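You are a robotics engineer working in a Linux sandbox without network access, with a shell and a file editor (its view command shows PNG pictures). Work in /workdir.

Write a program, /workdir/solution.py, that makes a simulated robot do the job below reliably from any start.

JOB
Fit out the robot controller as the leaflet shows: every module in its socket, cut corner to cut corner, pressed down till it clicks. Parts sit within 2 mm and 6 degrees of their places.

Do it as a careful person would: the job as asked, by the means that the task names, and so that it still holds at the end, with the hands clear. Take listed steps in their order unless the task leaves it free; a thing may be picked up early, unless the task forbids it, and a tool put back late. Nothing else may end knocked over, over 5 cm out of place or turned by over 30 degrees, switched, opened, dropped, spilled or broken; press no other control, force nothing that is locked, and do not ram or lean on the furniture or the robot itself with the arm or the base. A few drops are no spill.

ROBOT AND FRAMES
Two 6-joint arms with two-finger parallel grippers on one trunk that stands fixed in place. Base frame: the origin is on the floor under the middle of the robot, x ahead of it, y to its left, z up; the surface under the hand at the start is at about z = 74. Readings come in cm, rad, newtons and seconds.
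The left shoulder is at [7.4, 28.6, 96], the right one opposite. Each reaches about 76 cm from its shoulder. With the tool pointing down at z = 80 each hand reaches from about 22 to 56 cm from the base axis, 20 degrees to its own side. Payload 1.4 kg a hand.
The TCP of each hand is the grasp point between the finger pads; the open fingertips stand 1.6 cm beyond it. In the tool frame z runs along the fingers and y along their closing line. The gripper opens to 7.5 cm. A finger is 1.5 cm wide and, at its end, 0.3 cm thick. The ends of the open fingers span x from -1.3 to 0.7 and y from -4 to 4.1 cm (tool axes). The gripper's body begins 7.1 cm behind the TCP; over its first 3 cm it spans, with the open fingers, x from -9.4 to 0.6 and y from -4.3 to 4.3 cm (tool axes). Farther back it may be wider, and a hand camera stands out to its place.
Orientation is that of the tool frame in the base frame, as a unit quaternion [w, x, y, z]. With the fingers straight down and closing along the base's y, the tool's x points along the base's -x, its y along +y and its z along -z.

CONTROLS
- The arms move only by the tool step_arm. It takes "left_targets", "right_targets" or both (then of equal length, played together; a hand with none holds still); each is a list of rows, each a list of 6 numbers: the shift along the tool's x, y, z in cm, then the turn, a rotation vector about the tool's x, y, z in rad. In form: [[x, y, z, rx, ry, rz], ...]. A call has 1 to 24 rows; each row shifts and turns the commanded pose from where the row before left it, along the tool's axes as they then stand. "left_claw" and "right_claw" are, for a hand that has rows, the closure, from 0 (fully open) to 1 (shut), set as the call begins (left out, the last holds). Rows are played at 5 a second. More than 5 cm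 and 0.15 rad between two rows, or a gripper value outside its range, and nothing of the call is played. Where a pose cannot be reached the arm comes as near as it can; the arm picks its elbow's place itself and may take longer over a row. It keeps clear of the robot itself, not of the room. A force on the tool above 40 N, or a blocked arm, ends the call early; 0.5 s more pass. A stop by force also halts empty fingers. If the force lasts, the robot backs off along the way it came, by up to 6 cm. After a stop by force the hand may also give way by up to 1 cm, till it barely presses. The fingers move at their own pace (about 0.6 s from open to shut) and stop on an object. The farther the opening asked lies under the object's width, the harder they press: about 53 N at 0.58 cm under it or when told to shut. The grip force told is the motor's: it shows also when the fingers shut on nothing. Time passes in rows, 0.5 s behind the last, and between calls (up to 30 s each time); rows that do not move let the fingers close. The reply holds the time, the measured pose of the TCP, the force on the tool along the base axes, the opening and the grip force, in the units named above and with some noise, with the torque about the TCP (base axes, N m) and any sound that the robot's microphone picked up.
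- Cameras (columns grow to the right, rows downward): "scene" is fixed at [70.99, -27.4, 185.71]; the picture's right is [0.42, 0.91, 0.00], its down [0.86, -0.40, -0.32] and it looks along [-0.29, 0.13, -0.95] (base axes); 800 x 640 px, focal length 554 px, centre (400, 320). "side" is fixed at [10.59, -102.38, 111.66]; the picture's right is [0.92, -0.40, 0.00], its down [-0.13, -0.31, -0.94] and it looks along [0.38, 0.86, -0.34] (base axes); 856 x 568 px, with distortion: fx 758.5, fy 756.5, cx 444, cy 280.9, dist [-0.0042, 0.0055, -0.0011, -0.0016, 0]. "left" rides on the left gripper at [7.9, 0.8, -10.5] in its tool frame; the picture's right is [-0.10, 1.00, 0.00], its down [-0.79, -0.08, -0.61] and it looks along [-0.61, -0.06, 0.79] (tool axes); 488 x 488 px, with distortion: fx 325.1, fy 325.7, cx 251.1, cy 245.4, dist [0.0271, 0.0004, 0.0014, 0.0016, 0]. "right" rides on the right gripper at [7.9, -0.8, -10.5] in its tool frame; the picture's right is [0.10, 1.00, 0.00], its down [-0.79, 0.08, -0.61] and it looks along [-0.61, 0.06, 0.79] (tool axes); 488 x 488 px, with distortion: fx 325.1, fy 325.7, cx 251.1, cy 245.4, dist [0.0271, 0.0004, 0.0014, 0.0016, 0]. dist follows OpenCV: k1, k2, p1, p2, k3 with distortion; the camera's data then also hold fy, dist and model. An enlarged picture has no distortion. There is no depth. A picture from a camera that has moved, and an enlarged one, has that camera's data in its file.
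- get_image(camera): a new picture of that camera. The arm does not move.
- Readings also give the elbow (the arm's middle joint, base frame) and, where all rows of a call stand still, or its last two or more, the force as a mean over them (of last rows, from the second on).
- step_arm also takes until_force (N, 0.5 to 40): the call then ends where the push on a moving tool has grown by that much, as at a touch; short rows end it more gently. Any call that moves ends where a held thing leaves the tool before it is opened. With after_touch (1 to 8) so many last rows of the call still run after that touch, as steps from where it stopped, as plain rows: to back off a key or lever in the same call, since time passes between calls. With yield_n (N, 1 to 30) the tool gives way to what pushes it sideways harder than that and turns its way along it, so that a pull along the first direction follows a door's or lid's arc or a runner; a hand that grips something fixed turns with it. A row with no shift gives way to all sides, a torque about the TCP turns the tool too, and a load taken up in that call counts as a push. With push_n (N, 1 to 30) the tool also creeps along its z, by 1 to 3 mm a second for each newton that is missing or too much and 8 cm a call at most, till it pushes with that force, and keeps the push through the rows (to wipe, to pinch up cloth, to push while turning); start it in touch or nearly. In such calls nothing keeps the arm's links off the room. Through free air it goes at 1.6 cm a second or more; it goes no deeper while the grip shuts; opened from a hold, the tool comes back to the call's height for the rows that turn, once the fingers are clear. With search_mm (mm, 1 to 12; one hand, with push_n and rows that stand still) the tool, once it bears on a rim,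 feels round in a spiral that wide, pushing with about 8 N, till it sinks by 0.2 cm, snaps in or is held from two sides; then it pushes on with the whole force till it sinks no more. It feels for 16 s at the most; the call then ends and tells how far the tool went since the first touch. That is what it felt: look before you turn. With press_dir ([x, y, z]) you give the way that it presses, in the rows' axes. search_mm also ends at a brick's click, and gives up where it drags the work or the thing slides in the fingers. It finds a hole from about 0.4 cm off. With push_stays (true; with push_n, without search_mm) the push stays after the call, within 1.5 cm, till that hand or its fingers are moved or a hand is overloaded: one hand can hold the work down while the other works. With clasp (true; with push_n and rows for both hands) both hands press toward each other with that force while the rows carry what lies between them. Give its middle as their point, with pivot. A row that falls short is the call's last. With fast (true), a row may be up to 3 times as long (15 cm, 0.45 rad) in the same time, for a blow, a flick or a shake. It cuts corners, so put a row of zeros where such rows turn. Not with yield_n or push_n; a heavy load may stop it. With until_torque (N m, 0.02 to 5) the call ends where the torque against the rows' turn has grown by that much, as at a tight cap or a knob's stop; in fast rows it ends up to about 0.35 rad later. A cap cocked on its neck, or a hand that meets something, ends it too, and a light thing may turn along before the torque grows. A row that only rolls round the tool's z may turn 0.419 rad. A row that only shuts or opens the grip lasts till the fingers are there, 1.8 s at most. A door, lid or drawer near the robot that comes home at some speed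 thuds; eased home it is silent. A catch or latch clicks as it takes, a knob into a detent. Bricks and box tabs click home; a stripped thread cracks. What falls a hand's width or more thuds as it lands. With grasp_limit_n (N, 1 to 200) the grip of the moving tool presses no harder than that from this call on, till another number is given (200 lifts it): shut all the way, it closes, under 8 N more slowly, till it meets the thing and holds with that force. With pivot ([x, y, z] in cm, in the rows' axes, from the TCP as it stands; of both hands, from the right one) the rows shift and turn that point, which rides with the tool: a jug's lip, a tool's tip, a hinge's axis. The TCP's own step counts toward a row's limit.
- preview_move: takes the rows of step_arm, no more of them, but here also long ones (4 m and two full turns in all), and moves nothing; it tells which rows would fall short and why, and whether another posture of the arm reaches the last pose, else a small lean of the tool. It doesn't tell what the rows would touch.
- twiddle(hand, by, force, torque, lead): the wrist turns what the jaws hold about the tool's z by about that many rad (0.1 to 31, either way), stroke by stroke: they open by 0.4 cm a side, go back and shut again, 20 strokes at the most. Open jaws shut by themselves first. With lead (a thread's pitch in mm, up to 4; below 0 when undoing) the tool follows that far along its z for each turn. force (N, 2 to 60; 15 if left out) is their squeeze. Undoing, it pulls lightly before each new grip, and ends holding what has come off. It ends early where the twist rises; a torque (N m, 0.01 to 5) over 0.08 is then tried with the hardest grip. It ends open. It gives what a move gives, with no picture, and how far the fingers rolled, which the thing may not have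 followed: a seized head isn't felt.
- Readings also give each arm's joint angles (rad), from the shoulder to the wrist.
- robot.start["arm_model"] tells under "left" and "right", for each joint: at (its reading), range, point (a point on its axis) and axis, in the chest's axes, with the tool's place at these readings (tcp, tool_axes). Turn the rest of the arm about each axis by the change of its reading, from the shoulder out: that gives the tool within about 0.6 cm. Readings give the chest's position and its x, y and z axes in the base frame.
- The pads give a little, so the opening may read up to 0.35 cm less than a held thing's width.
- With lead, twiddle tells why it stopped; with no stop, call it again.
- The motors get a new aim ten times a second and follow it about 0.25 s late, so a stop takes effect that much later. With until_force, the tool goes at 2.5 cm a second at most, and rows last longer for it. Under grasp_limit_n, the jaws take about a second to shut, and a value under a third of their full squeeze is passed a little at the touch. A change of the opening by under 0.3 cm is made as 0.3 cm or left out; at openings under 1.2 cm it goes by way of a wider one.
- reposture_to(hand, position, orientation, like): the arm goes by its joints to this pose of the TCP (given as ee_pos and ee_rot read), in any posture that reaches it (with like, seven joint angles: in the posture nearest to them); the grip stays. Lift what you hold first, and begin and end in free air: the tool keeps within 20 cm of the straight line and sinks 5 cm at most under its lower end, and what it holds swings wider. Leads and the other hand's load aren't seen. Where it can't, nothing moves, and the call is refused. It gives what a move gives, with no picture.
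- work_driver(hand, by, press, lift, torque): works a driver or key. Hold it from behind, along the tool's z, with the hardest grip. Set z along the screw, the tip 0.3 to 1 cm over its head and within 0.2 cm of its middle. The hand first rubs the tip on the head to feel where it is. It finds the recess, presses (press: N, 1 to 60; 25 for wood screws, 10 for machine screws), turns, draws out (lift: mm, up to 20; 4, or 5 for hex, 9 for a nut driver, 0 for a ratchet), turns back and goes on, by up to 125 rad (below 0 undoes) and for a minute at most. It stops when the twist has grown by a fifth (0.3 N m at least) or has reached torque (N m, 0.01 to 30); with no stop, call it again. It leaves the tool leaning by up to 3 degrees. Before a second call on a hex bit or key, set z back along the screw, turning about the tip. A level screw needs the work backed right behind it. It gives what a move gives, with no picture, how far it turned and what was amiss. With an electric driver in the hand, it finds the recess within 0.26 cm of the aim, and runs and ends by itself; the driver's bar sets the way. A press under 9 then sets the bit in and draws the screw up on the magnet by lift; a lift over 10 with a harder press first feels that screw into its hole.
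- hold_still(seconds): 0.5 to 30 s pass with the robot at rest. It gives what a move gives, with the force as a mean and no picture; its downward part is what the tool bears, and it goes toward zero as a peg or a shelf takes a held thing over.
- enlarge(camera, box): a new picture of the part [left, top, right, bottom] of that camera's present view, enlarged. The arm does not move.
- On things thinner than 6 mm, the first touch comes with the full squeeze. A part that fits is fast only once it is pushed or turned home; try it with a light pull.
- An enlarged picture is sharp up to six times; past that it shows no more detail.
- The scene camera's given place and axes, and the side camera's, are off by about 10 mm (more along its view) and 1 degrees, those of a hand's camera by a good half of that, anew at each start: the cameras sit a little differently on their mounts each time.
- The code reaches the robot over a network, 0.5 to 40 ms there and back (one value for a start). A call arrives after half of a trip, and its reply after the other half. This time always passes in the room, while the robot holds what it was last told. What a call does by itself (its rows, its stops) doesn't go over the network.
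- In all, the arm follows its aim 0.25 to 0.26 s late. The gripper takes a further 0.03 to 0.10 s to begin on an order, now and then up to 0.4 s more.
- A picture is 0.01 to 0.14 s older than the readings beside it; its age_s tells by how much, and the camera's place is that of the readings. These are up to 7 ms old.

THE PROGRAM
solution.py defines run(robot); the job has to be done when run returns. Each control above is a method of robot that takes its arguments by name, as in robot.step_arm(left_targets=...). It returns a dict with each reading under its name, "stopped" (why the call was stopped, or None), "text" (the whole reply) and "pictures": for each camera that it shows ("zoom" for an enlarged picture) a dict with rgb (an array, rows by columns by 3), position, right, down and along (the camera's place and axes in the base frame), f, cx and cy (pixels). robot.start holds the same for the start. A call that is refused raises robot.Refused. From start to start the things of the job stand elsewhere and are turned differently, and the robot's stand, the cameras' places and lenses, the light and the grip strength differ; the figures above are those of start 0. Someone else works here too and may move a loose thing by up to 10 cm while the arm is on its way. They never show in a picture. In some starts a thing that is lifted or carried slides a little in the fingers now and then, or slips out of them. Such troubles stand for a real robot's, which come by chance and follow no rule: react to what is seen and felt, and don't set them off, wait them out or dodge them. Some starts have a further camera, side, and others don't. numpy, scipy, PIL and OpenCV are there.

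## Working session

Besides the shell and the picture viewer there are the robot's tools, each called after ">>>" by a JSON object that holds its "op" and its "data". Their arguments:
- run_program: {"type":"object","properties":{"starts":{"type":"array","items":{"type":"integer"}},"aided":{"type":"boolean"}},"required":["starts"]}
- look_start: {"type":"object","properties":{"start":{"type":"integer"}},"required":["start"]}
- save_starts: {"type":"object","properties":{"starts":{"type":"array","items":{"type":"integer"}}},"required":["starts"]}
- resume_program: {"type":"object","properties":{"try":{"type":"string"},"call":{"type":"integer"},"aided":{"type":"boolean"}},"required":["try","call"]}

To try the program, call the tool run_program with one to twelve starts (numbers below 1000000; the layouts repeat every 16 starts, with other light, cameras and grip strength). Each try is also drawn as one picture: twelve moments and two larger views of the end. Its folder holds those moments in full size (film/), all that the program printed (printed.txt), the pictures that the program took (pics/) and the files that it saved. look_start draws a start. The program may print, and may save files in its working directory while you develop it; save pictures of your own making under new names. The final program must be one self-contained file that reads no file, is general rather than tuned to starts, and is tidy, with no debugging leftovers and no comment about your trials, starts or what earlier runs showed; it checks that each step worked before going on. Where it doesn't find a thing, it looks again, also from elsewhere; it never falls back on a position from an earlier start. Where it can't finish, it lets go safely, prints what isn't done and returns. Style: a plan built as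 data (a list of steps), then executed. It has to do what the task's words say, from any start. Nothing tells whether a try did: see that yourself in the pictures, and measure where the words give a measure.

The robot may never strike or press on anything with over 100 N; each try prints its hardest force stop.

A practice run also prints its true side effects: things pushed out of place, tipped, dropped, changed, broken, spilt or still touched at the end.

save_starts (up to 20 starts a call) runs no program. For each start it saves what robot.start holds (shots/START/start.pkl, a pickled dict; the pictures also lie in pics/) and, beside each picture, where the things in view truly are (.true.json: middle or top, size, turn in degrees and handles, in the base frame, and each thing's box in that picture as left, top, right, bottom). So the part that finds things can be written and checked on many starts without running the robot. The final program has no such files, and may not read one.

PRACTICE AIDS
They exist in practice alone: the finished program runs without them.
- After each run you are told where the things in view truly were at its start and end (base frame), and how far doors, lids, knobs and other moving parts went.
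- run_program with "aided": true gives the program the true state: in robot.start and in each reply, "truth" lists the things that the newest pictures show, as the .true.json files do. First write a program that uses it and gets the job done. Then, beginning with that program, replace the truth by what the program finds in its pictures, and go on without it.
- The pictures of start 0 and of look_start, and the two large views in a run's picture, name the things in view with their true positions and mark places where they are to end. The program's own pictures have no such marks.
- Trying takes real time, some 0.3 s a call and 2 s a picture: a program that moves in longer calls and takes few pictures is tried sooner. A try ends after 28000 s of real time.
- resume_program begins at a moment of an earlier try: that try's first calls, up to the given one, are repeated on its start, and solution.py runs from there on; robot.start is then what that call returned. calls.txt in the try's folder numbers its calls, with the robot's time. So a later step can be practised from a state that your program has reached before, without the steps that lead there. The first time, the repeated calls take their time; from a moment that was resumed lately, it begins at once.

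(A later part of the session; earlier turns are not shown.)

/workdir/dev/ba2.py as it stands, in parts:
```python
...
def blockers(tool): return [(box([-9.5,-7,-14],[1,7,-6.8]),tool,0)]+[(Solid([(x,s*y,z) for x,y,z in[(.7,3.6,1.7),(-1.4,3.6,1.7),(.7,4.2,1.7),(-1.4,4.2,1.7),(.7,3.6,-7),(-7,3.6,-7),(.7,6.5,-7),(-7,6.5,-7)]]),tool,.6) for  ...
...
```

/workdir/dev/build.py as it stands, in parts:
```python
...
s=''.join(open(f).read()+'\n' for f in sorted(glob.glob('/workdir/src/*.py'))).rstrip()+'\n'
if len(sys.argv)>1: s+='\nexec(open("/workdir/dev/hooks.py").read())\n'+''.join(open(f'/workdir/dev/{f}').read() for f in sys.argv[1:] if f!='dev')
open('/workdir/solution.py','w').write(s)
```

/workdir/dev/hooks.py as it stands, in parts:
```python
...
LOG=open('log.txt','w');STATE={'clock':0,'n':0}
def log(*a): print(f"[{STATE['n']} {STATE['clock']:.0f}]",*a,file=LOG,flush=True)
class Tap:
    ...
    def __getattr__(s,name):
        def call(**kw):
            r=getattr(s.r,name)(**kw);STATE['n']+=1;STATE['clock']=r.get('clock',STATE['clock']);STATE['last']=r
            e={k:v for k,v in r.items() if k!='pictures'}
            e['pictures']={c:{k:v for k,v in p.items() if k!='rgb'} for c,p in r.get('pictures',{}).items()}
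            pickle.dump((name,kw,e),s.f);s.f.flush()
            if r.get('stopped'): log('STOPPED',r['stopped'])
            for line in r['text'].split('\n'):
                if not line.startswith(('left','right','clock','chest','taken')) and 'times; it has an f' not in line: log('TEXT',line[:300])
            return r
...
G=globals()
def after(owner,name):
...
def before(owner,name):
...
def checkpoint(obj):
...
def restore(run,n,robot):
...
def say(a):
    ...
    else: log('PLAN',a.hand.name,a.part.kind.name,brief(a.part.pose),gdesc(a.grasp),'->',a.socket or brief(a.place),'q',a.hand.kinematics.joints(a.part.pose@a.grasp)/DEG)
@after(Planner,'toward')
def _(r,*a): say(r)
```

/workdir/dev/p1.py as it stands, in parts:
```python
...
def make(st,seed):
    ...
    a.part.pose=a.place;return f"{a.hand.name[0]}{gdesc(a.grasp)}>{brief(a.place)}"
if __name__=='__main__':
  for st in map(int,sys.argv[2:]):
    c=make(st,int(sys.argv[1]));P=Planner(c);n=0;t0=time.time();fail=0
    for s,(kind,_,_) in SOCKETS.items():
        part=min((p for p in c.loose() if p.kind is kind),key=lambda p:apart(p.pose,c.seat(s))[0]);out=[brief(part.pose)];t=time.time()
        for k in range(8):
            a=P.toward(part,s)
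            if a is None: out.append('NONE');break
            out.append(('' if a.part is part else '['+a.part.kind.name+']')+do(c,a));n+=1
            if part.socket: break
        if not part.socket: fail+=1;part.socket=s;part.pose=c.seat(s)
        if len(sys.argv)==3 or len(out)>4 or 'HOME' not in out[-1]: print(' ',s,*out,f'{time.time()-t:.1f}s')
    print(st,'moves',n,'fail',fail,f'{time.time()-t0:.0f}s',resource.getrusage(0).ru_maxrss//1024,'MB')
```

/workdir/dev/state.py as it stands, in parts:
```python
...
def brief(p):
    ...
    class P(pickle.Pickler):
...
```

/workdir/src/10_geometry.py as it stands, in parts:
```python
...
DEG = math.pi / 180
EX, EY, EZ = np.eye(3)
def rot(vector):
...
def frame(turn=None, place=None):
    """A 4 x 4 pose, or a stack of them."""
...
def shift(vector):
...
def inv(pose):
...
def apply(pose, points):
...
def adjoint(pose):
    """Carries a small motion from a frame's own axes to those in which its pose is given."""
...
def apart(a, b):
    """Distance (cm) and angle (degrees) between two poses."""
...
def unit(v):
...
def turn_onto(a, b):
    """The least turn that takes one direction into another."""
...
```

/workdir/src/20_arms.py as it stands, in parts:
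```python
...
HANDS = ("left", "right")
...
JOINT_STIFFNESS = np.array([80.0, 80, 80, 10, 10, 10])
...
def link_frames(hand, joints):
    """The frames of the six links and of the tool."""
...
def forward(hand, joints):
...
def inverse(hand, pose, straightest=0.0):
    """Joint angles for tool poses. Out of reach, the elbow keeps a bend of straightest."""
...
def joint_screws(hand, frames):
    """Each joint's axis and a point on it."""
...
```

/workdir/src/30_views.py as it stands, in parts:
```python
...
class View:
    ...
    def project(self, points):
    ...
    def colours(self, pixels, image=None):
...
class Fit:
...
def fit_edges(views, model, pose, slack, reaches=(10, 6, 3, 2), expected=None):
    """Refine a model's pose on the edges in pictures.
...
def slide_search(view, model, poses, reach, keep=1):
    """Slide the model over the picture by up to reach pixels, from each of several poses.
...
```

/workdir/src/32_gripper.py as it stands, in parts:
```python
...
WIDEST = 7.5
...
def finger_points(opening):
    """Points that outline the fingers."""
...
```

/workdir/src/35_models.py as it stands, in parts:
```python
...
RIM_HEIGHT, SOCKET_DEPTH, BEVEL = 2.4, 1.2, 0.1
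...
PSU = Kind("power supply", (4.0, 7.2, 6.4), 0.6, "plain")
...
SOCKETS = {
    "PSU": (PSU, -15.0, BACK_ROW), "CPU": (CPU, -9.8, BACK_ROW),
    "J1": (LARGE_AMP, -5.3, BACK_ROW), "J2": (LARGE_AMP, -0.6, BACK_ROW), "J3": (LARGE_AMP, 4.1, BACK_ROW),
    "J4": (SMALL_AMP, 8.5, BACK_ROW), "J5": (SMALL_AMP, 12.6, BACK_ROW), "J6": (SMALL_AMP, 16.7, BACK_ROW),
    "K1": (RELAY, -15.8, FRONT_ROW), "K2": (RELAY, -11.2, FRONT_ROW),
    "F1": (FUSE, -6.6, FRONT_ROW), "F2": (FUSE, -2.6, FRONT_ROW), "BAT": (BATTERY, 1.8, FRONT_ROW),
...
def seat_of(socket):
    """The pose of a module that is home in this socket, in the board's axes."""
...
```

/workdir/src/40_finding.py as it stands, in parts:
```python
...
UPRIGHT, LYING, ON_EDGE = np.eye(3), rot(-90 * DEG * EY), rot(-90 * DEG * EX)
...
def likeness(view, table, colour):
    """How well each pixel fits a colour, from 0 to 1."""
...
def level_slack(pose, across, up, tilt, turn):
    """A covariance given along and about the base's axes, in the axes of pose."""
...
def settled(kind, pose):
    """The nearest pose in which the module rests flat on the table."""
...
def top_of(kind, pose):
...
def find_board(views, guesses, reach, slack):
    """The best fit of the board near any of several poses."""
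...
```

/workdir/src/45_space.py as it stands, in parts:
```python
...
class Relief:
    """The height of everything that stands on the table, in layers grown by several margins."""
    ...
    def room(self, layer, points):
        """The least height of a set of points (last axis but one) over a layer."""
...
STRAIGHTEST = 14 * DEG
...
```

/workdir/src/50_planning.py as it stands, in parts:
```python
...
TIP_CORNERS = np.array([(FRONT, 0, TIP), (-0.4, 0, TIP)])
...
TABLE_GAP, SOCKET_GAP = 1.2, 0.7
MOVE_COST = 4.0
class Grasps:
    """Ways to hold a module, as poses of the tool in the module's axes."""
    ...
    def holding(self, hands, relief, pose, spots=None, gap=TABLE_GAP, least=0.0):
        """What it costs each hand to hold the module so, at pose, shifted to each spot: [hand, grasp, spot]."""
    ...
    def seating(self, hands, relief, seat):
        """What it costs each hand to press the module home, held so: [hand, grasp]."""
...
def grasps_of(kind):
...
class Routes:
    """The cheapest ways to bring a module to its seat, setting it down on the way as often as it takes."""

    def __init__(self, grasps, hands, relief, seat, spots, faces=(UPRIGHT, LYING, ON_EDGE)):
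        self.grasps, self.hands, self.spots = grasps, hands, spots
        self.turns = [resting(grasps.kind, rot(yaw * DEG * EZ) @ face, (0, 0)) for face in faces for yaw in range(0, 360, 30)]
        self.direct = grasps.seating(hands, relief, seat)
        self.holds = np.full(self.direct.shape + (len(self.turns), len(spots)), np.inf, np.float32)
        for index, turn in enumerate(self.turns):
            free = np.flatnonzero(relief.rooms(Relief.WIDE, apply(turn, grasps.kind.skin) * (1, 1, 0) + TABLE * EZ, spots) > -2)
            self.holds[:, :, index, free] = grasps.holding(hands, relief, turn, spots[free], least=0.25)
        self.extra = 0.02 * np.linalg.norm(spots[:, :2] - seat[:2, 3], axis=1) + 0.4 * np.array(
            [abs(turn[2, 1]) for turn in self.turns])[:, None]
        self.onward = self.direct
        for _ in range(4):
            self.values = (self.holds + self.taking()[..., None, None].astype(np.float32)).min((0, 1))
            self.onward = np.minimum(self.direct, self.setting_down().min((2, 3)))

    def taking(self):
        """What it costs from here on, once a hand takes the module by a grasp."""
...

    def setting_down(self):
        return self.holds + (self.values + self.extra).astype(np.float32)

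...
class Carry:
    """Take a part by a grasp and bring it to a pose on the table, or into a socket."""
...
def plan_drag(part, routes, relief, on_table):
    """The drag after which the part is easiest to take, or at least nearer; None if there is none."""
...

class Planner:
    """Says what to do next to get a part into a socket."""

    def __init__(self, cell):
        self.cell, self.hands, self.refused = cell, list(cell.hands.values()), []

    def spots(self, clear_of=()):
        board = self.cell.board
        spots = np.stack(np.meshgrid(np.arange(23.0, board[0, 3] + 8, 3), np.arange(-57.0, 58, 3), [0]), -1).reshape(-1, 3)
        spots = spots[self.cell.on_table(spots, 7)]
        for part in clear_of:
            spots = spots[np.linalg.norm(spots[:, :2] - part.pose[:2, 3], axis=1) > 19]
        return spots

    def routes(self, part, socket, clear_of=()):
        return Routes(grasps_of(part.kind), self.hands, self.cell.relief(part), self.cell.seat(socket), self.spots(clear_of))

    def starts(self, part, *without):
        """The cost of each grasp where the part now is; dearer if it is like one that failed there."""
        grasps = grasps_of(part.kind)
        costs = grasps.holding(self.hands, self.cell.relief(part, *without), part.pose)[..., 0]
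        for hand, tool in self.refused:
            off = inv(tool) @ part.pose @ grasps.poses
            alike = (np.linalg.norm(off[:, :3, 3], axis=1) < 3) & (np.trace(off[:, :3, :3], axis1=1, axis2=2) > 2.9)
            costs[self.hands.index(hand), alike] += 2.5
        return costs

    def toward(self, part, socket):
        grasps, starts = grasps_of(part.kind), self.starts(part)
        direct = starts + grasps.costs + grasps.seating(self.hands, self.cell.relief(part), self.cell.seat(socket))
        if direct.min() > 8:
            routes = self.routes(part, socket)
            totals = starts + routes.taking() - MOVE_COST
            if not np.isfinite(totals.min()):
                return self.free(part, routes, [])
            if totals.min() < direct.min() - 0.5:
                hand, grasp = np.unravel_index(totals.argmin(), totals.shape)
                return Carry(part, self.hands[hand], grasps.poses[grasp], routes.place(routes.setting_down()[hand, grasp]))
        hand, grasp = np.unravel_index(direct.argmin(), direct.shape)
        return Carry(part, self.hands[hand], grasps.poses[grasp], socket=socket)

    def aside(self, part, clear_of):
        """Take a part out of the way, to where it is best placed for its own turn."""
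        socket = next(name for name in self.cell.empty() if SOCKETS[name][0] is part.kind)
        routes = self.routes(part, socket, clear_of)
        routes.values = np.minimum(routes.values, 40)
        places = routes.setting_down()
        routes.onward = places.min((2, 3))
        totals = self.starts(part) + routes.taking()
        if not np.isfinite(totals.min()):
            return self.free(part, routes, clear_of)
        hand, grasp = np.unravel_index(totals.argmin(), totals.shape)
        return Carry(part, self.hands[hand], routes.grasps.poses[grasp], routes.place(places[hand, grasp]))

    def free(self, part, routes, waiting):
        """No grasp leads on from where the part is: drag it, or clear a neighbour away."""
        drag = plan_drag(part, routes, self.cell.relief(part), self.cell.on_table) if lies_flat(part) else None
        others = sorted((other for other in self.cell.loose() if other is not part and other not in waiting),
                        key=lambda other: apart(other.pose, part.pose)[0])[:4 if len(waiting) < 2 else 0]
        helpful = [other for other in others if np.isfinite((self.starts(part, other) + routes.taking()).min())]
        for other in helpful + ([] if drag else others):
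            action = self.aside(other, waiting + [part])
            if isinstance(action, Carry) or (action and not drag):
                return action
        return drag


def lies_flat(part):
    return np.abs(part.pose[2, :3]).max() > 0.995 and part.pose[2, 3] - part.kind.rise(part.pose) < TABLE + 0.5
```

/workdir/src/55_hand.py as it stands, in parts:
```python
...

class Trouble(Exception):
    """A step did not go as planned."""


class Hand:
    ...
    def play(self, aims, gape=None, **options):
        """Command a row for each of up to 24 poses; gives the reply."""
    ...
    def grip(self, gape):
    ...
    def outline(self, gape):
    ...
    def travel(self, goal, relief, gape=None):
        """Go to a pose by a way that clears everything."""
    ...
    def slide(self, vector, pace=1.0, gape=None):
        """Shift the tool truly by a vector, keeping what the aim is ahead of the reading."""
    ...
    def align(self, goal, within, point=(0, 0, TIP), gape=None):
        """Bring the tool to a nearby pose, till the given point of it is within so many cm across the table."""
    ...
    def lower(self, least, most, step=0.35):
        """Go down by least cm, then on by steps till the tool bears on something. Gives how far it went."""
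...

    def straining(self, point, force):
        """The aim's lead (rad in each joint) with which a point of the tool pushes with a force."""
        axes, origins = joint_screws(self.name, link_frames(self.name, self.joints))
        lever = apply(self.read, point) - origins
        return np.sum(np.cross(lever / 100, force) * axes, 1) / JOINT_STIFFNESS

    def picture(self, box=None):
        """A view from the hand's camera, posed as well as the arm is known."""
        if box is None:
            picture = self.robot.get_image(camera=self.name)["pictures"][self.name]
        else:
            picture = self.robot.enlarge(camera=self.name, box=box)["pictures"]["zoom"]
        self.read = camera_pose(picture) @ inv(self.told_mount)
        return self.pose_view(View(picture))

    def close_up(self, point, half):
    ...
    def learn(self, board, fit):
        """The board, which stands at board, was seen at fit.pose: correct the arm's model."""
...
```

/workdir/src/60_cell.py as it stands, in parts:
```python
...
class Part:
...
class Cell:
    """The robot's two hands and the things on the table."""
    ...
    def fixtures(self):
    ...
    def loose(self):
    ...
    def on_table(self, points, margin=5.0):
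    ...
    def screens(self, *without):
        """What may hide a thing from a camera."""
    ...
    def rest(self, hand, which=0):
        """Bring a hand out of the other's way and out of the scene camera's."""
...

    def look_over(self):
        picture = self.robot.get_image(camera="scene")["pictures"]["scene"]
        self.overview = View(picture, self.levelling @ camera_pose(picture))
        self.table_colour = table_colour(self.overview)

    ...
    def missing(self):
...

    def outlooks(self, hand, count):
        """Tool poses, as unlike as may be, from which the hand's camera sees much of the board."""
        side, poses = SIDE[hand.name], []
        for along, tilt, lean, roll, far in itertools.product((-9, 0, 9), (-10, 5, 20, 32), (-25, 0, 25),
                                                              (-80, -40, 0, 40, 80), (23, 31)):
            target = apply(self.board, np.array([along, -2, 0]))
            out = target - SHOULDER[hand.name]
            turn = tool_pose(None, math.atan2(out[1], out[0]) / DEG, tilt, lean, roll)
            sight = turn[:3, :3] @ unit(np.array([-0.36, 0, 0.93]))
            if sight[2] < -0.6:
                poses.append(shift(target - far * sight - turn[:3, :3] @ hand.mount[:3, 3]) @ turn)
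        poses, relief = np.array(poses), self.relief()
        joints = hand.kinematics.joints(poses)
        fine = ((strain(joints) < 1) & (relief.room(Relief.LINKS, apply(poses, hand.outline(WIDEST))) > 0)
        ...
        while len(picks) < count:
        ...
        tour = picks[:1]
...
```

```bash
cd /workdir
python - <<'EOF'
s=open('src/55_hand.py').read()
i=s.index('    def straining');j=s.index('    def picture')
s=s[:i]+'''    def straining(self, joints, point, force):
        """The aim's lead in each joint with which a point of the tool pushes with a force.

        Where the soft wrist would need too long a lead, the force leans a little.
        """
        links = link_frames(self.name, joints)
        axes, origins = joint_screws(self.name, links)
        give = np.cross(axes, (apply(links[-1], point) - origins) / 100) / JOINT_STIFFNESS[:, None]
        lead, lean = give @ force, give[:, :2]
        for weight in [0] + list(1.5 ** np.arange(16, 34)):
            eased = lead - lean @ np.linalg.solve(weight * lean[3:].T @ lean[3:] + np.eye(2), weight * lean[3:].T @ lead[3:])
            if np.abs(eased[3:]).max() < LONGEST_LEAD:
                break
        return eased * min(1.0, LONGEST_LEAD / max(np.abs(eased).max(), 1e-9))

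    def push(self, pose, point, force):
        """Aim at a pose, and beyond it by what makes a point of the tool push with a force; gives the reply."""
        joints, now = self.kinematics.joints(pose, STRAIGHTEST), inverse(self.name, self.aim)
        goal = joints + self.straining(joints, point, force)
        parts = np.linspace(0, 1, int(np.abs(goal - now).sum() / 0.06) + 2)[1:, None]
        aims = list(forward(self.name, now + (goal - now) * parts))
        return self.play(aims + aims[-1:])

'''+s[j:]
s=s.replace('''class Trouble(Exception):''','''LONGEST_LEAD = 0.2


class Trouble(Exception):''')
open('src/55_hand.py','w').write(s)
EOF
cat > src/70_handling.py <<'EOF'

# ---------------------------------------------------------------- handling one module


def width_in(kind, held):
    return np.round(np.abs(held[1, :3])) @ kind.size


def squared(held):
    """The pose in the tool's axes that a module takes when the fingers shut on it."""
    axis = np.argmax(np.abs(held[1, :3]))
    across = held[:3, axis] * np.sign(held[1, axis])
    return frame(turn_onto(across, EY) @ held[:3, :3], held[:3, 3] * (1, 0, 1))


def slack_in(axes, pose, slack):
    """A covariance given along and about the axes of a frame, in the axes of pose."""
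    carry = adjoint(inv(pose) @ axes)
    return carry @ np.diag(np.array(slack) ** 2) @ carry.T


def find_near(view, kind, pose, reach):
    """The best fit of a module that rests about as given."""
    pixels = view.f / np.linalg.norm(pose[:3, 3] - view.pose[:3, 3])
    sight = unit(pose[:3, 3] - view.pose[:3, 3])
    guesses = [frame(rot(yaw * DEG * EZ) @ pose[:3, :3], pose[:3, 3] + depth * min(reach, 1) * sight)
               for yaw in np.arange(-3, 4) * 3 * reach for depth in (-1, -0.5, 0, 0.5, 1)]
    fits = [fit_edges([view], kind, guess, level_slack(guess, 2, 0.4, 0.01, 0.2), (12, 8, 6, 4, 3, 2),
                      frame(guess[:3, :3], (*guess[:2, 3], pose[2, 3])))
            for _, guess in slide_search(view, kind, guesses, reach * pixels)[:5]]
    return max(fits, key=lambda fit: fit.support, default=Fit(pose))


def find_held(view, tool, kind, held, reach):
    """The best fit of a module between the fingers; it has slid only where the picture clearly says so."""
    sight = unit((held[:3, 3] - apply(inv(tool), view.pose[:3, 3])) * (1, 0, 1))
    pixels = view.f / np.linalg.norm((tool @ held)[:3, 3] - view.pose[:3, 3])
    guesses = [tool @ frame(rot(angle * DEG * EY), depth * reach * sight) @ held
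               for angle in np.arange(-4, 5) * 4 * reach for depth in (-1, -0.5, 0, 0.5, 1)]

    def refined(pose, slide, turn):
        pose = tool @ squared(inv(tool) @ pose)
        return fit_edges([view], kind, pose, slack_in(tool, pose, (slide, 0.05, slide, 0.008, turn, 0.008)),
                         (12, 8, 6, 4, 3, 2))

    kept = refined(tool @ held, 0.15, 0.008)
    slid = [refined(guess, 1, 0.2) for _, guess in slide_search(view, kind, guesses, reach * pixels)[:5]]
    return max([kept] + [fit for fit in slid if fit.support > kept.support + 0.07], key=lambda fit: fit.support)


def snapped(reply):
    return any(line.startswith("heard") and ("snap" in line or "click" in line) for line in reply["text"].splitlines())


class Handler:
    """Picks, places, drags and seats modules."""

    def __init__(self, cell):
        self.cell = cell

    def look(self, hand, part, expected, reach):
        """The part's pose as the hand's camera sees it. A part that is not there is struck off."""
        view = hand.close_up(expected[:3, 3], part.kind.body.radius + reach + 0.6)
        view.blockers += self.cell.screens(part)
        fit = find_near(view, part.kind, expected, reach)
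        if fit.support < 0.45 or fit.count < 20:
            self.cell.parts.remove(part)
            raise Trouble(f"the {part.kind.name} is not where it was")
        part.pose = settled(part.kind, fit.pose)
        return fit.pose

    def approach(self, hand, part, grasp, gape):
        """Hover over a part, ready for a grasp; gives the part's pose as seen from there."""
        self.cell.make_way_for(hand)
        planned, relief = part.pose, self.cell.relief()
        points = apply(planned @ grasp, hand.outline(gape))
        rise = max(top_of(part.kind, planned) - points[:, 2].min(), -relief.room(Relief.FINE, points))
        hand.travel(shift((rise + 1.6) * EZ) @ planned @ grasp, relief, gape)
        hand.play([hand.aim])
        seen = self.look(hand, part, planned, 1.2)
        far, turn = apart(planned, part.pose)
        if far > 0.9 or turn > 8:
            raise Trouble(f"the {part.kind.name} lies otherwise than planned for")
        return seen

    def pick(self, hand, part, grasp):
        kind, width = part.kind, width_in(part.kind, inv(grasp))
        gape = min(width + TABLE_GAP, WIDEST)
        seen = self.approach(hand, part, grasp, gape)
        for _ in range(4):
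            rise = top_of(kind, seen) - apply(seen @ grasp, finger_points(gape))[:, 2].min()
            hand.align(shift((rise + 0.7) * EZ) @ seen @ grasp, 0.15)
            seen = self.look(hand, part, seen, 0.4)
            hand.align(shift((rise + 0.3) * EZ) @ seen @ grasp, np.clip((gape - width) / 5, 0.05, 0.12))
            top = hand.tool[2, 3]
            depth = min(top - (seen @ grasp)[2, 3], 1.4)
            hand.slide(-depth * EZ, 0.4)
            if top - hand.tool[2, 3] > depth - 0.45:
                break
            hand.slide((depth + 0.7) * EZ)
        else:
            raise Trouble(f"the fingers do not get around the {kind.name}")
        hand.slide(((seen @ grasp)[2, 3] - hand.tool[2, 3]) * EZ, 0.7)
        held = squared(inv(hand.tool) @ seen)
        hand.grip(0)
        self.cell.parts.remove(part)
        hand.load = (kind, held)
        if not -0.5 < hand.opening - width < 0.25:
            self.let_go(hand, TABLE_GAP)
            raise Trouble(f"the fingers miss the {kind.name}")
        hand.slide(2.0 * EZ)
        self.check_load(hand, 0.6)

    def check_load(self, hand, reach):
        """See how the module sits in the fingers."""
        kind, held = hand.load
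        if hand.opening < width_in(kind, held) - 0.6:
            raise Trouble(f"the {kind.name} has slipped out")
        view = hand.close_up((hand.tool @ held)[:3, 3], kind.body.radius + reach + 0.3)
        fit = find_held(view, hand.tool, kind, held, reach)
        if fit.support > 0.4:
            hand.load = (kind, inv(hand.tool) @ fit.pose)

    def carry(self, hand, pose, over):
        """Bring the load to so many cm over a pose."""
        hand.travel(shift(over * EZ) @ pose @ inv(hand.load[1]), self.cell.relief())
        hand.play([hand.aim])
        self.check_load(hand, 1.0)

    def let_go(self, hand, gap):
        kind, held = hand.load
        gape = min(width_in(kind, held) + gap, WIDEST)
        hand.load = None
        hand.grip(gape)
        rise = top_of(kind, hand.tool @ held) - apply(hand.tool, finger_points(gape))[:, 2].min()
        hand.slide((rise + 1.2) * EZ, 0.6)

    def place(self, hand, pose):
        self.carry(hand, pose, 2.5)
        kind, held = hand.load
        hand.align(shift(1.6 * EZ) @ pose @ inv(held), 0.3)
        hand.lower((hand.tool @ held)[2, 3] - pose[2, 3] - 0.6, 3.2)
        part = Part(kind, settled(kind, hand.tool @ held))
        self.cell.parts.append(part)
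        self.let_go(hand, TABLE_GAP)
        self.look(hand, part, part.pose, 0.8)

    def sight_seat(self, hand, socket):
        """Where the module's seat is, as the hand's camera sees the board from here."""
        cell, view = self.cell, hand.picture()
        if hand.load:
            view.blockers.append((hand.load[0].body, hand.tool @ hand.load[1], 0.15))
        view.blockers += cell.screens()[len(cell.fixtures()):]
        fit = find_board([view], [cell.board], 14, slack_in(seat_of(socket), np.eye(4), [0.25] * 3 + [0.008] * 3))
        if fit.support < 0.45:
            return cell.seat(socket)
        seat = inv(hand.tool) @ fit.pose @ seat_of(socket)
        hand.learn(cell.board, fit)
        return hand.tool @ seat

    def press(self, hand, seat):
        """Push the held module into its socket, harder and harder; tells whether it snapped home."""
        kind, held = hand.load
        tool, foot = seat @ inv(held), apply(held, (0.6 - kind.size[2] / 2) * EZ)
        hand.slide((tool[2, 3] + 0.3 - hand.tool[2, 3]) * EZ, 0.35)
        home = False
        for force in range(4, 40, 4):
            reply = hand.push(tool, foot, -force * EZ)
            home = snapped(reply)
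            if home or reply["stopped"] or (force >= 8 and (hand.tool @ held)[2, 3] - seat[2, 3] > 0.7):
                break
        hand.push(tool, foot, np.zeros(3))
        return home

    def insert(self, hand, socket):
        kind, seat = hand.load[0], self.cell.seat(socket)

        def hover(over, within):
            hand.align(shift((SOCKET_DEPTH + over) * EZ) @ seat @ inv(hand.load[1]), within,
                       apply(hand.load[1], -kind.size[2] / 2 * EZ))

        self.carry(hand, seat, SOCKET_DEPTH + 1.6)
        for _ in range(3):
            hover(0.7, 0.15)
            seat = self.sight_seat(hand, socket)
            self.check_load(hand, 0.4)
            hover(0.3, 0.06)
            if self.press(hand, seat):
                self.cell.parts.append(Part(kind, self.cell.seat(socket), socket))
                self.let_go(hand, SOCKET_GAP)
                return
            hand.slide((SOCKET_DEPTH + 1.2) * EZ, 0.5)
        raise Trouble(f"the {kind.name} does not go into {socket}")

    def drag(self, hand, part, touch, vector):
        seen = self.approach(hand, part, touch, 0)
        hand.align(shift(0.9 * EZ) @ seen @ touch, 0.25)
        hand.lower(0.4, 2.2)
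        start, tip = hand.tool, TIP_CORNERS.mean(0)
        force = 2.5 * unit(vector) - 6 * EZ
        self.cell.parts.remove(part)
        hand.push(start, tip, -6 * EZ)
        for part_way in np.linspace(0, 1, int(np.linalg.norm(vector) / 2.5) + 2)[1:]:
            hand.push(shift(part_way * vector) @ start, tip, force)
        hand.push(shift(0.5 * EZ) @ hand.tool, tip, np.zeros(3))
        hand.slide(3 * EZ)
EOF
git -C /workdir status 2>/dev/null | head -1; rm src/70_job.py
python - <<'EOF'
s=open('/workdir/src/60_cell.py').read()
s=s.replace('''    def look_over(self):''','''    def make_way_for(self, hand):
        for other in self.hands.values():
            if other is not hand:
                self.rest(other)

    def look_over(self):''')
s=s.replace('''    def outlooks(self''','''    def refresh(self):
        """Strike off the parts in whose place the scene camera shows bare table, and look for all that are missing."""
        self.look_over()
        bare = likeness(self.overview, self.table_colour, "table")
        for part in self.loose():
            inner = self.overview.project(apply(part.pose, 0.6 * part.kind.skin))
            if self.overview.colours(inner[:, None], bare).mean() > 0.4:
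                self.parts.remove(part)
        if self.missing():
            self.survey()

    def outlooks(self''')
open('/workdir/src/60_cell.py','w').write(s)
EOF
cat > src/80_job.py <<'EOF'

# ---------------------------------------------------------------- the job

PLAN = [("survey",), *[("calibrate", hand) for hand in HANDS], ("clear_back",),
        *[("fit", socket) for socket in SOCKETS]]


class Job:
    """Carries out the steps of the plan."""

    def __init__(self, robot):
        self.cell = Cell(robot)
        self.planner, self.handler = Planner(self.cell), Handler(self.cell)

    def survey(self):
        self.cell.survey()

    def calibrate(self, name):
        self.cell.calibrate(self.cell.hands[name])

    def clear_back(self):
        """Fetch the parts that the filled board would put out of reach."""
        self.work(self.planner.rescue, 20)

    def fit(self, socket):
        if not self.work(lambda: self.planner.filling(socket), 14):
            raise Trouble(f"{socket} is not filled")

    def work(self, choose, tries):
        """Do what choose says till it says nothing more; tells whether it came to that."""
        for _ in range(tries):
            try:
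                self.cell.refresh()
                action = choose()
                if action is None:
                    return True
                self.do(action)
            except Trouble as trouble:
                self.recover(trouble)
        return False

    def do(self, action):
        if isinstance(action, Drag):
            return self.handler.drag(action.hand, action.part, action.touch, action.vector)
        self.handler.pick(action.hand, action.part, action.grasp)
        if action.socket:
            self.handler.insert(action.hand, action.socket)
        else:
            self.handler.place(action.hand, action.place)

    def recover(self, trouble):
        for hand in self.cell.hands.values():
            if hand.load:
                hand.play([hand.aim] * 3)
                if hand.opening < width_in(*hand.load) - 0.6:
                    hand.load = None
                else:
                    self.handler.place(hand, self.planner.unloading(hand))

    def withdraw(self):
        for hand in self.cell.hands.values():
            self.cell.rest(hand)


def run(robot):
    job = Job(robot)
    try:
        for step, *arguments in PLAN:
            getattr(job, step)(*arguments)
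    except Trouble as trouble:
        print(f"Stopped: {trouble}.")
    job.withdraw()
    empty = job.cell.empty()
    print(f"Not done: {', '.join(empty)}." if empty else "Every module has snapped into its socket.")
EOF
python - <<'EOF'
s=open('/workdir/src/50_planning.py').read()
i=s.index('class Planner');j=s.index('def lies_flat')
s=s[:i]+'''class Planner:
    """Says what to do next to get a part into a socket."""

    def __init__(self, cell):
        self.cell, self.hands, self.refused = cell, list(cell.hands.values()), []

    def spots(self, clear_of=()):
        board = self.cell.board
        spots = np.stack(np.meshgrid(np.arange(23.0, board[0, 3] + 8, 3), np.arange(-57.0, 58, 3), [0]), -1).reshape(-1, 3)
        spots = spots[self.cell.on_table(spots, 7)]
        for part in clear_of:
            spots = spots[np.linalg.norm(spots[:, :2] - part.pose[:2, 3], axis=1) > 19]
        return spots

    def next_socket(self, kind):
        return next(name for name in self.cell.empty() if SOCKETS[name][0] is kind)

    def filled(self, *without):
        """The relief as it will be with the board full."""
        return Relief([(SOCKETS[name][0].body, self.cell.seat(name)) for name in self.cell.empty()],
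                      self.cell.relief(*without))

    def routes(self, part, clear_of=(), grasps=None, later=False):
        grasps, relief = grasps or grasps_of(part.kind), self.cell.relief(part)
        direct = grasps.seating(self.hands, relief, self.cell.seat(self.next_socket(part.kind)))
        return Routes(grasps, self.hands, self.filled(part) if later else relief, direct, self.cell.board,
                      self.spots(clear_of))

    def starts(self, part, relief):
        """The cost of each grasp where the part now is; dearer if it is like one that failed there."""
        grasps = grasps_of(part.kind)
        costs = grasps.holding(self.hands, relief, part.pose)[..., 0]
        for hand, tool in self.refused:
            off = inv(tool) @ part.pose @ grasps.poses
            alike = (np.linalg.norm(off[:, :3, 3], axis=1) < 3) & (np.trace(off[:, :3, :3], axis1=1, axis2=2) > 2.9)
            costs[self.hands.index(hand), alike] += 2.5
        return costs

    def filling(self, socket):
        """The next action for a socket; None once it is filled."""
        if socket not in self.cell.empty():
            return None
        kind, seat = SOCKETS[socket][0], self.cell.seat(socket)
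        grasps, options = grasps_of(kind), []
        for part in self.cell.loose():
            if part.kind is kind:
                relief = self.cell.relief(part)
                starts = self.starts(part, relief)
                options.append((part, starts, starts + grasps.costs + grasps.seating(self.hands, relief, seat)))
        if not options:
            raise Trouble(f"no {kind.name} is found")
        part, starts, direct = min(options, key=lambda option: (option[2].min(), option[1].min()))
        if direct.min() > 8:
            routes = self.routes(part)
            totals = starts + routes.taking() - MOVE_COST
            if not np.isfinite(totals.min()):
                return self.freeing(part, routes)
            if totals.min() < direct.min() - 0.5:
                hand, grasp = np.unravel_index(totals.argmin(), totals.shape)
                return Carry(part, self.hands[hand], grasps.poses[grasp], routes.place(routes.setting_down()[hand, grasp]))
        hand, grasp = np.unravel_index(direct.argmin(), direct.shape)
        return Carry(part, self.hands[hand], grasps.poses[grasp], socket=socket)

    def rescue(self):
        """An action for a part that would be hard to take once the board is full; None if there is no such part."""
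        behind = [(part, apply(inv(self.cell.board), part.pose[:3, 3])) for part in self.cell.loose()]
        behind = [(abs(x), part) for part, (x, y, _) in behind if y > 0 and abs(x) < 30]
        for _, part in sorted(behind, key=lambda pair: -pair[0]):
            routes = self.routes(part, later=True)
            if (self.starts(part, self.filled(part)) + routes.taking()).min() > 3 * MOVE_COST + 8:
                return self.aside(part, routes) or self.freeing(part, routes)
        return None

    def aside(self, part, routes):
        """Take a part to where it is best placed for its own turn; None if it cannot be taken."""
        places = routes.setting_down(40)
        totals = self.starts(part, self.cell.relief(part)) + routes.grasps.costs + places.min((2, 3))
        if not np.isfinite(totals.min()):
            return None
        hand, grasp = np.unravel_index(totals.argmin(), totals.shape)
        return Carry(part, self.hands[hand], routes.grasps.poses[grasp], routes.place(places[hand, grasp]))

    def unloading(self, hand):
        """Where to set down what a hand holds."""
        kind, held = hand.load
        routes = self.routes(Part(kind, held), grasps=Grasps(kind, [*grasps_of(kind).poses, inv(held)]))
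        places = routes.setting_down(40)[self.hands.index(hand), -1]
        if not np.isfinite(places.min()):
            raise Trouble(f"there is no place for the {kind.name}")
        return routes.place(places)

    def freeing(self, part, routes):
        """No grasp leads on from where the part is: clear a neighbour away, or drag the part."""
        drag = plan_drag(part, routes, self.cell.relief(part), self.cell.on_table) if lies_flat(part) else None
        others = sorted((other for other in self.cell.loose() if other is not part and apart(other.pose, part.pose)[0] < 18),
                        key=lambda other: apart(other.pose, part.pose)[0])
        helpful = [other for other in others
                   if np.isfinite((self.starts(part, self.cell.relief(part, other)) + routes.taking()).min())]
        for other in helpful + ([] if drag else others):
            action = self.aside(other, self.routes(other, [part], later=True))
            if action:
                return action
        for other in [] if drag else filter(lies_flat, others):
            drag = drag or plan_drag(other, self.routes(other, [part]), self.cell.relief(other), self.cell.on_table)
        if drag is None:
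            raise Trouble(f"the {part.kind.name} is out of reach")
        return drag


'''+s[j:]
s=s.replace('''relief, seat, spots, faces=(UPRIGHT, LYING, ON_EDGE)):
        self.grasps, self.hands, self.spots = grasps, hands, spots''','''relief, direct, board, spots, faces=(UPRIGHT, LYING, ON_EDGE)):
        self.grasps, self.hands, self.spots, self.direct = grasps, hands, spots, direct''')
s=s.replace('''        self.direct = grasps.seating(hands, relief, seat)
''','')
s=s.replace("spots[:, :2] - seat[:2, 3]","spots[:, :2] - board[:2, 3]")
s=s.replace('''    def setting_down(self):
        return self.holds + (self.values + self.extra).astype(np.float32)''','''    def setting_down(self, dead_end=np.inf):
        """What it costs from here on, once the module is set down: [hand, grasp, turn, spot]."""
        return self.holds + (np.minimum(self.values, dead_end) + self.extra).astype(np.float32)''')
open('/workdir/src/50_planning.py','w').write(s)
s=open('/workdir/dev/p1.py').read()
i=s.index("if __name__")
s=s[:i]+'''if __name__=='__main__':
  for st in map(int,sys.argv[2:]):
    c=make(st,int(sys.argv[1]));P=Planner(c);n=0;t0=time.time();fail=0
    for s in ['back']+list(SOCKETS):
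        out=[];t=time.time()
        for k in range(12):
            try: a=P.rescue() if s=='back' else P.filling(s)
            except Trouble as e: out.append('TROUBLE '+str(e));break
            if a is None: break
            out.append('['+a.part.kind.name[:7]+brief(a.part.pose)+']'+do(c,a));n+=1
        if s in c.empty(): 
            fail+=1;part=next(p for p in c.loose() if p.kind is SOCKETS[s][0]);part.socket=s;part.pose=c.seat(s)
        if out and (len(sys.argv)==3 or len(out)>3 or 'HOME' not in out[-1]): print(' ',s,*out,f'{time.time()-t:.1f}s')
    print(st,'moves',n,'fail',fail,f'{time.time()-t0:.0f}s',resource.getrusage(0).ru_maxrss//1024,'MB')
'''
open('/workdir/dev/p1.py','w').write(s)
s=open('/workdir/dev/hooks.py').read()
i=s.index("@after(Planner,'toward')")
s=s[:i]+'''@before(Job,'do')
def _(j,a): say(a);checkpoint(j)
@before(Job,'recover')
def _(j,t): log('TROUBLE',t);checkpoint(j)
@after(Hand,'push')
def _(r,h,pose,point,force): log('  push',force,'off',apply(h.tool,point)-apply(pose,point),'F',h.force)
_run=run
def run(robot):
    try: _run(Tap(robot))
    except Exception: traceback.print_exc(file=LOG);print(traceback.format_exc()[-600:])
def resume(name,n,robot,first=None):
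    j=restore(name,n,Tap(robot));G['Job']=lambda r:j
    PLAN[:]=[s for s in PLAN if s[0] not in('survey','calibrate') and (s[0]!='clear_back' or len(j.cell.empty())==16) and (s[0]!='fit' or s[1] in j.cell.empty())]
    try:
        if first: first(j)
        _run(robot)
    except Exception: traceback.print_exc(file=LOG);print(traceback.format_exc()[-600:])
'''
s=s.replace("and 'times; it has an f' not in line","and 'times; it has an f' not in line and not line.startswith(('stops so far','stopped in'))")
open('/workdir/dev/hooks.py','w').write(s)
EOF
cd dev; (python p1.py 0 1 6 8 > /tmp/a.txt 2>&1 &  python p1.py 0 10 11 14 > /tmp/b.txt 2>&1; wait); cat /tmp/a.txt /tmp/b.txt; cd ..; python dev/build.py dev
```

```text
  back [red ter(64,-6)+x-84]ry130>(50,-36)+x-0 4.6s
1 moves 30 fail 0 24s 353 MB
  back [fuse ca(53,21)+x-111]lz90>(38,-3)+x120 TROUBLE the large amplifier is out of reach 4.0s
  J3 TROUBLE the large amplifier is out of reach 1.4s
6 moves 32 fail 1 32s 353 MB
  back [power s(68,39)+x-178]lz90>(35,-15)+x180 TROUBLE the large amplifier is out of reach 2.2s
  J3 TROUBLE the large amplifier is out of reach 1.1s
8 moves 35 fail 1 30s 353 MB
  back [safety (62,-7)+x-83]ry130>(32,-15)+x-0 4.4s
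10 moves 35 fail 0 31s 342 MB
  back [safety (72,22)+x-142]dragl4 4.0s
11 moves 38 fail 0 36s 356 MB
14 moves 33 fail 0 28s 358 MB
```

>>> {"op": "run_program", "data": {"starts": [0,8]}}

```text
start 0: the program ran to its end; ended at 1440 s after 1157 calls; force stops 1, the hardest at 40 N; side effects: none; picture: runs/012_start0/film.png
truly, at the start (base frame, cm): power supply middle [54.7, 38.9, 76.0], turned -101.0 degrees; processor module middle [48.0, -38.0, 75.0], turned 89.0 degrees; large amplifier middle [27.6, -0.2, 75.3], turned -147.0 degrees; small amplifier middle [38.4, -59.4, 75.0], turned 171.0 degrees; large amplifier middle [64.8, 26.0, 75.3], turned 79.0 degrees; small amplifier middle [58.6, -45.7, 75.0], turned -74.0 degrees; large amplifier middle [35.6, 32.6, 75.3], turned -123.0 degrees; small amplifier middle [33.8, -37.5, 75.0], turned -20.0 degrees; safety relay middle [32.6, 22.2, 75.1], turned -120.0 degrees; fuse carrier middle [58.6, 15.1, 74.7], turned -135.0 degrees; safety relay middle [48.9, 19.1, 75.1], turned -41.0 degrees; fuse carrier middle [44.1, 38.7, 74.7], turned 48.0 degrees; backup battery middle [37.4, -10.8, 75.2], turned -156.0 degrees; green terminal block middle [36.7, -21.3, 74.9], turned 88.0 degrees; red terminal block middle [30.1, -48.5, 74.9], turned 143.0 degrees; grey terminal block middle [45.3, -50.6, 74.9], turned -131.0 degrees
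truly, at the end (base frame, cm): power supply middle [54.1, 5.0, 78.4], turned -90.0 degrees; processor module middle [54.1, -0.1, 78.5], turned -90.0 degrees; large amplifier middle [54.1, -9.4, 78.7], turned -90.0 degrees; small amplifier middle [54.1, -22.6, 78.0], turned -90.0 degrees; large amplifier middle [54.1, -14.1, 78.7], turned -90.0 degrees; small amplifier middle [54.1, -26.7, 78.0], turned -90.0 degrees; large amplifier middle [54.1, -4.7, 78.7], turned -90.0 degrees; small amplifier middle [54.1, -18.4, 78.1], turned -90.0 degrees; safety relay middle [45.3, 5.8, 77.3], turned -91.0 degrees; fuse carrier middle [45.3, -7.4, 76.8], turned -90.0 degrees; safety relay middle [45.3, 1.2, 77.3], turned -90.0 degrees; fuse carrier middle [45.3, -3.4, 76.8], turned -91.0 degrees; backup battery middle [45.3, -11.8, 77.2], turned -90.0 degrees; green terminal block middle [45.3, -16.6, 76.7], turned -90.0 degrees; red terminal block middle [45.3, -21.3, 76.7], turned -90.0 degrees; grey terminal block middle [45.3, -26.0, 76.7], turned -91.0 degrees
Every module has snapped into its socket.

start 8: the program ran to its end; ended at 1647 s after 1355 calls; force stops 1, the hardest at 40 N; side effects: none; picture: runs/012_start8/film.png
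truly, at the start (base frame, cm): power supply middle [68.3, 39.0, 76.0], turned -17.0 degrees; processor module middle [62.9, -29.5, 75.0], turned -119.0 degrees; large amplifier middle [35.2, 9.7, 75.3], turned -113.0 degrees; small amplifier middle [46.5, -26.8, 75.0], turned -75.0 degrees; large amplifier middle [34.0, 47.5, 75.3], turned 146.0 degrees; small amplifier middle [49.5, -46.3, 75.0], turned 23.0 degrees; large amplifier middle [64.2, 23.4, 75.3], turned -16.0 degrees; small amplifier middle [25.3, -23.6, 75.0], turned 21.0 degrees; safety relay middle [45.5, 34.1, 75.1], turned -122.0 degrees; fuse carrier middle [53.6, 43.0, 74.7], turned 102.0 degrees; safety relay middle [51.7, 50.8, 75.1], turned -46.0 degrees; fuse carrier middle [27.2, 23.6, 74.7], turned 161.0 degrees; backup battery middle [29.5, -8.1, 75.2], turned -69.0 degrees; green terminal block middle [37.7, -22.9, 74.9], turned -69.0 degrees; red terminal block middle [66.5, -47.0, 74.9], turned 37.0 degrees; grey terminal block middle [70.2, -38.6, 74.9], turned 62.0 degrees
truly, at the end (base frame, cm): power supply middle [54.1, 20.0, 78.4], turned -90.0 degrees; processor module middle [54.1, 14.8, 78.4], turned -90.0 degrees; large amplifier middle [54.1, 0.8, 78.7], turned -90.0 degrees; small amplifier middle [54.1, -7.6, 78.0], turned -90.0 degrees; large amplifier middle [54.1, 10.3, 78.7], turned -90.0 degrees; small amplifier middle [54.1, -3.3, 78.1], turned -90.0 degrees; large amplifier middle [54.1, 5.6, 78.7], turned -90.0 degrees; small amplifier middle [54.1, -11.7, 78.0], turned -90.0 degrees; safety relay middle [45.3, 20.8, 77.3], turned -90.0 degrees; fuse carrier middle [45.3, 11.6, 76.8], turned -90.0 degrees; safety relay middle [45.3, 16.2, 77.3], turned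 -90.0 degrees; fuse carrier middle [45.3, 7.6, 76.8], turned -90.0 degrees; backup battery middle [45.3, 3.2, 77.2], turned -90.0 degrees; green terminal block middle [45.3, -1.6, 76.7], turned -90.0 degrees; red terminal block middle [34.3, -8.3, 74.9], turned 3.0 degrees; grey terminal block middle [70.2, -38.6, 74.9], turned 62.0 degrees
Stopped: the red terminal block is not where it was.
Not done: X2, X3.
```

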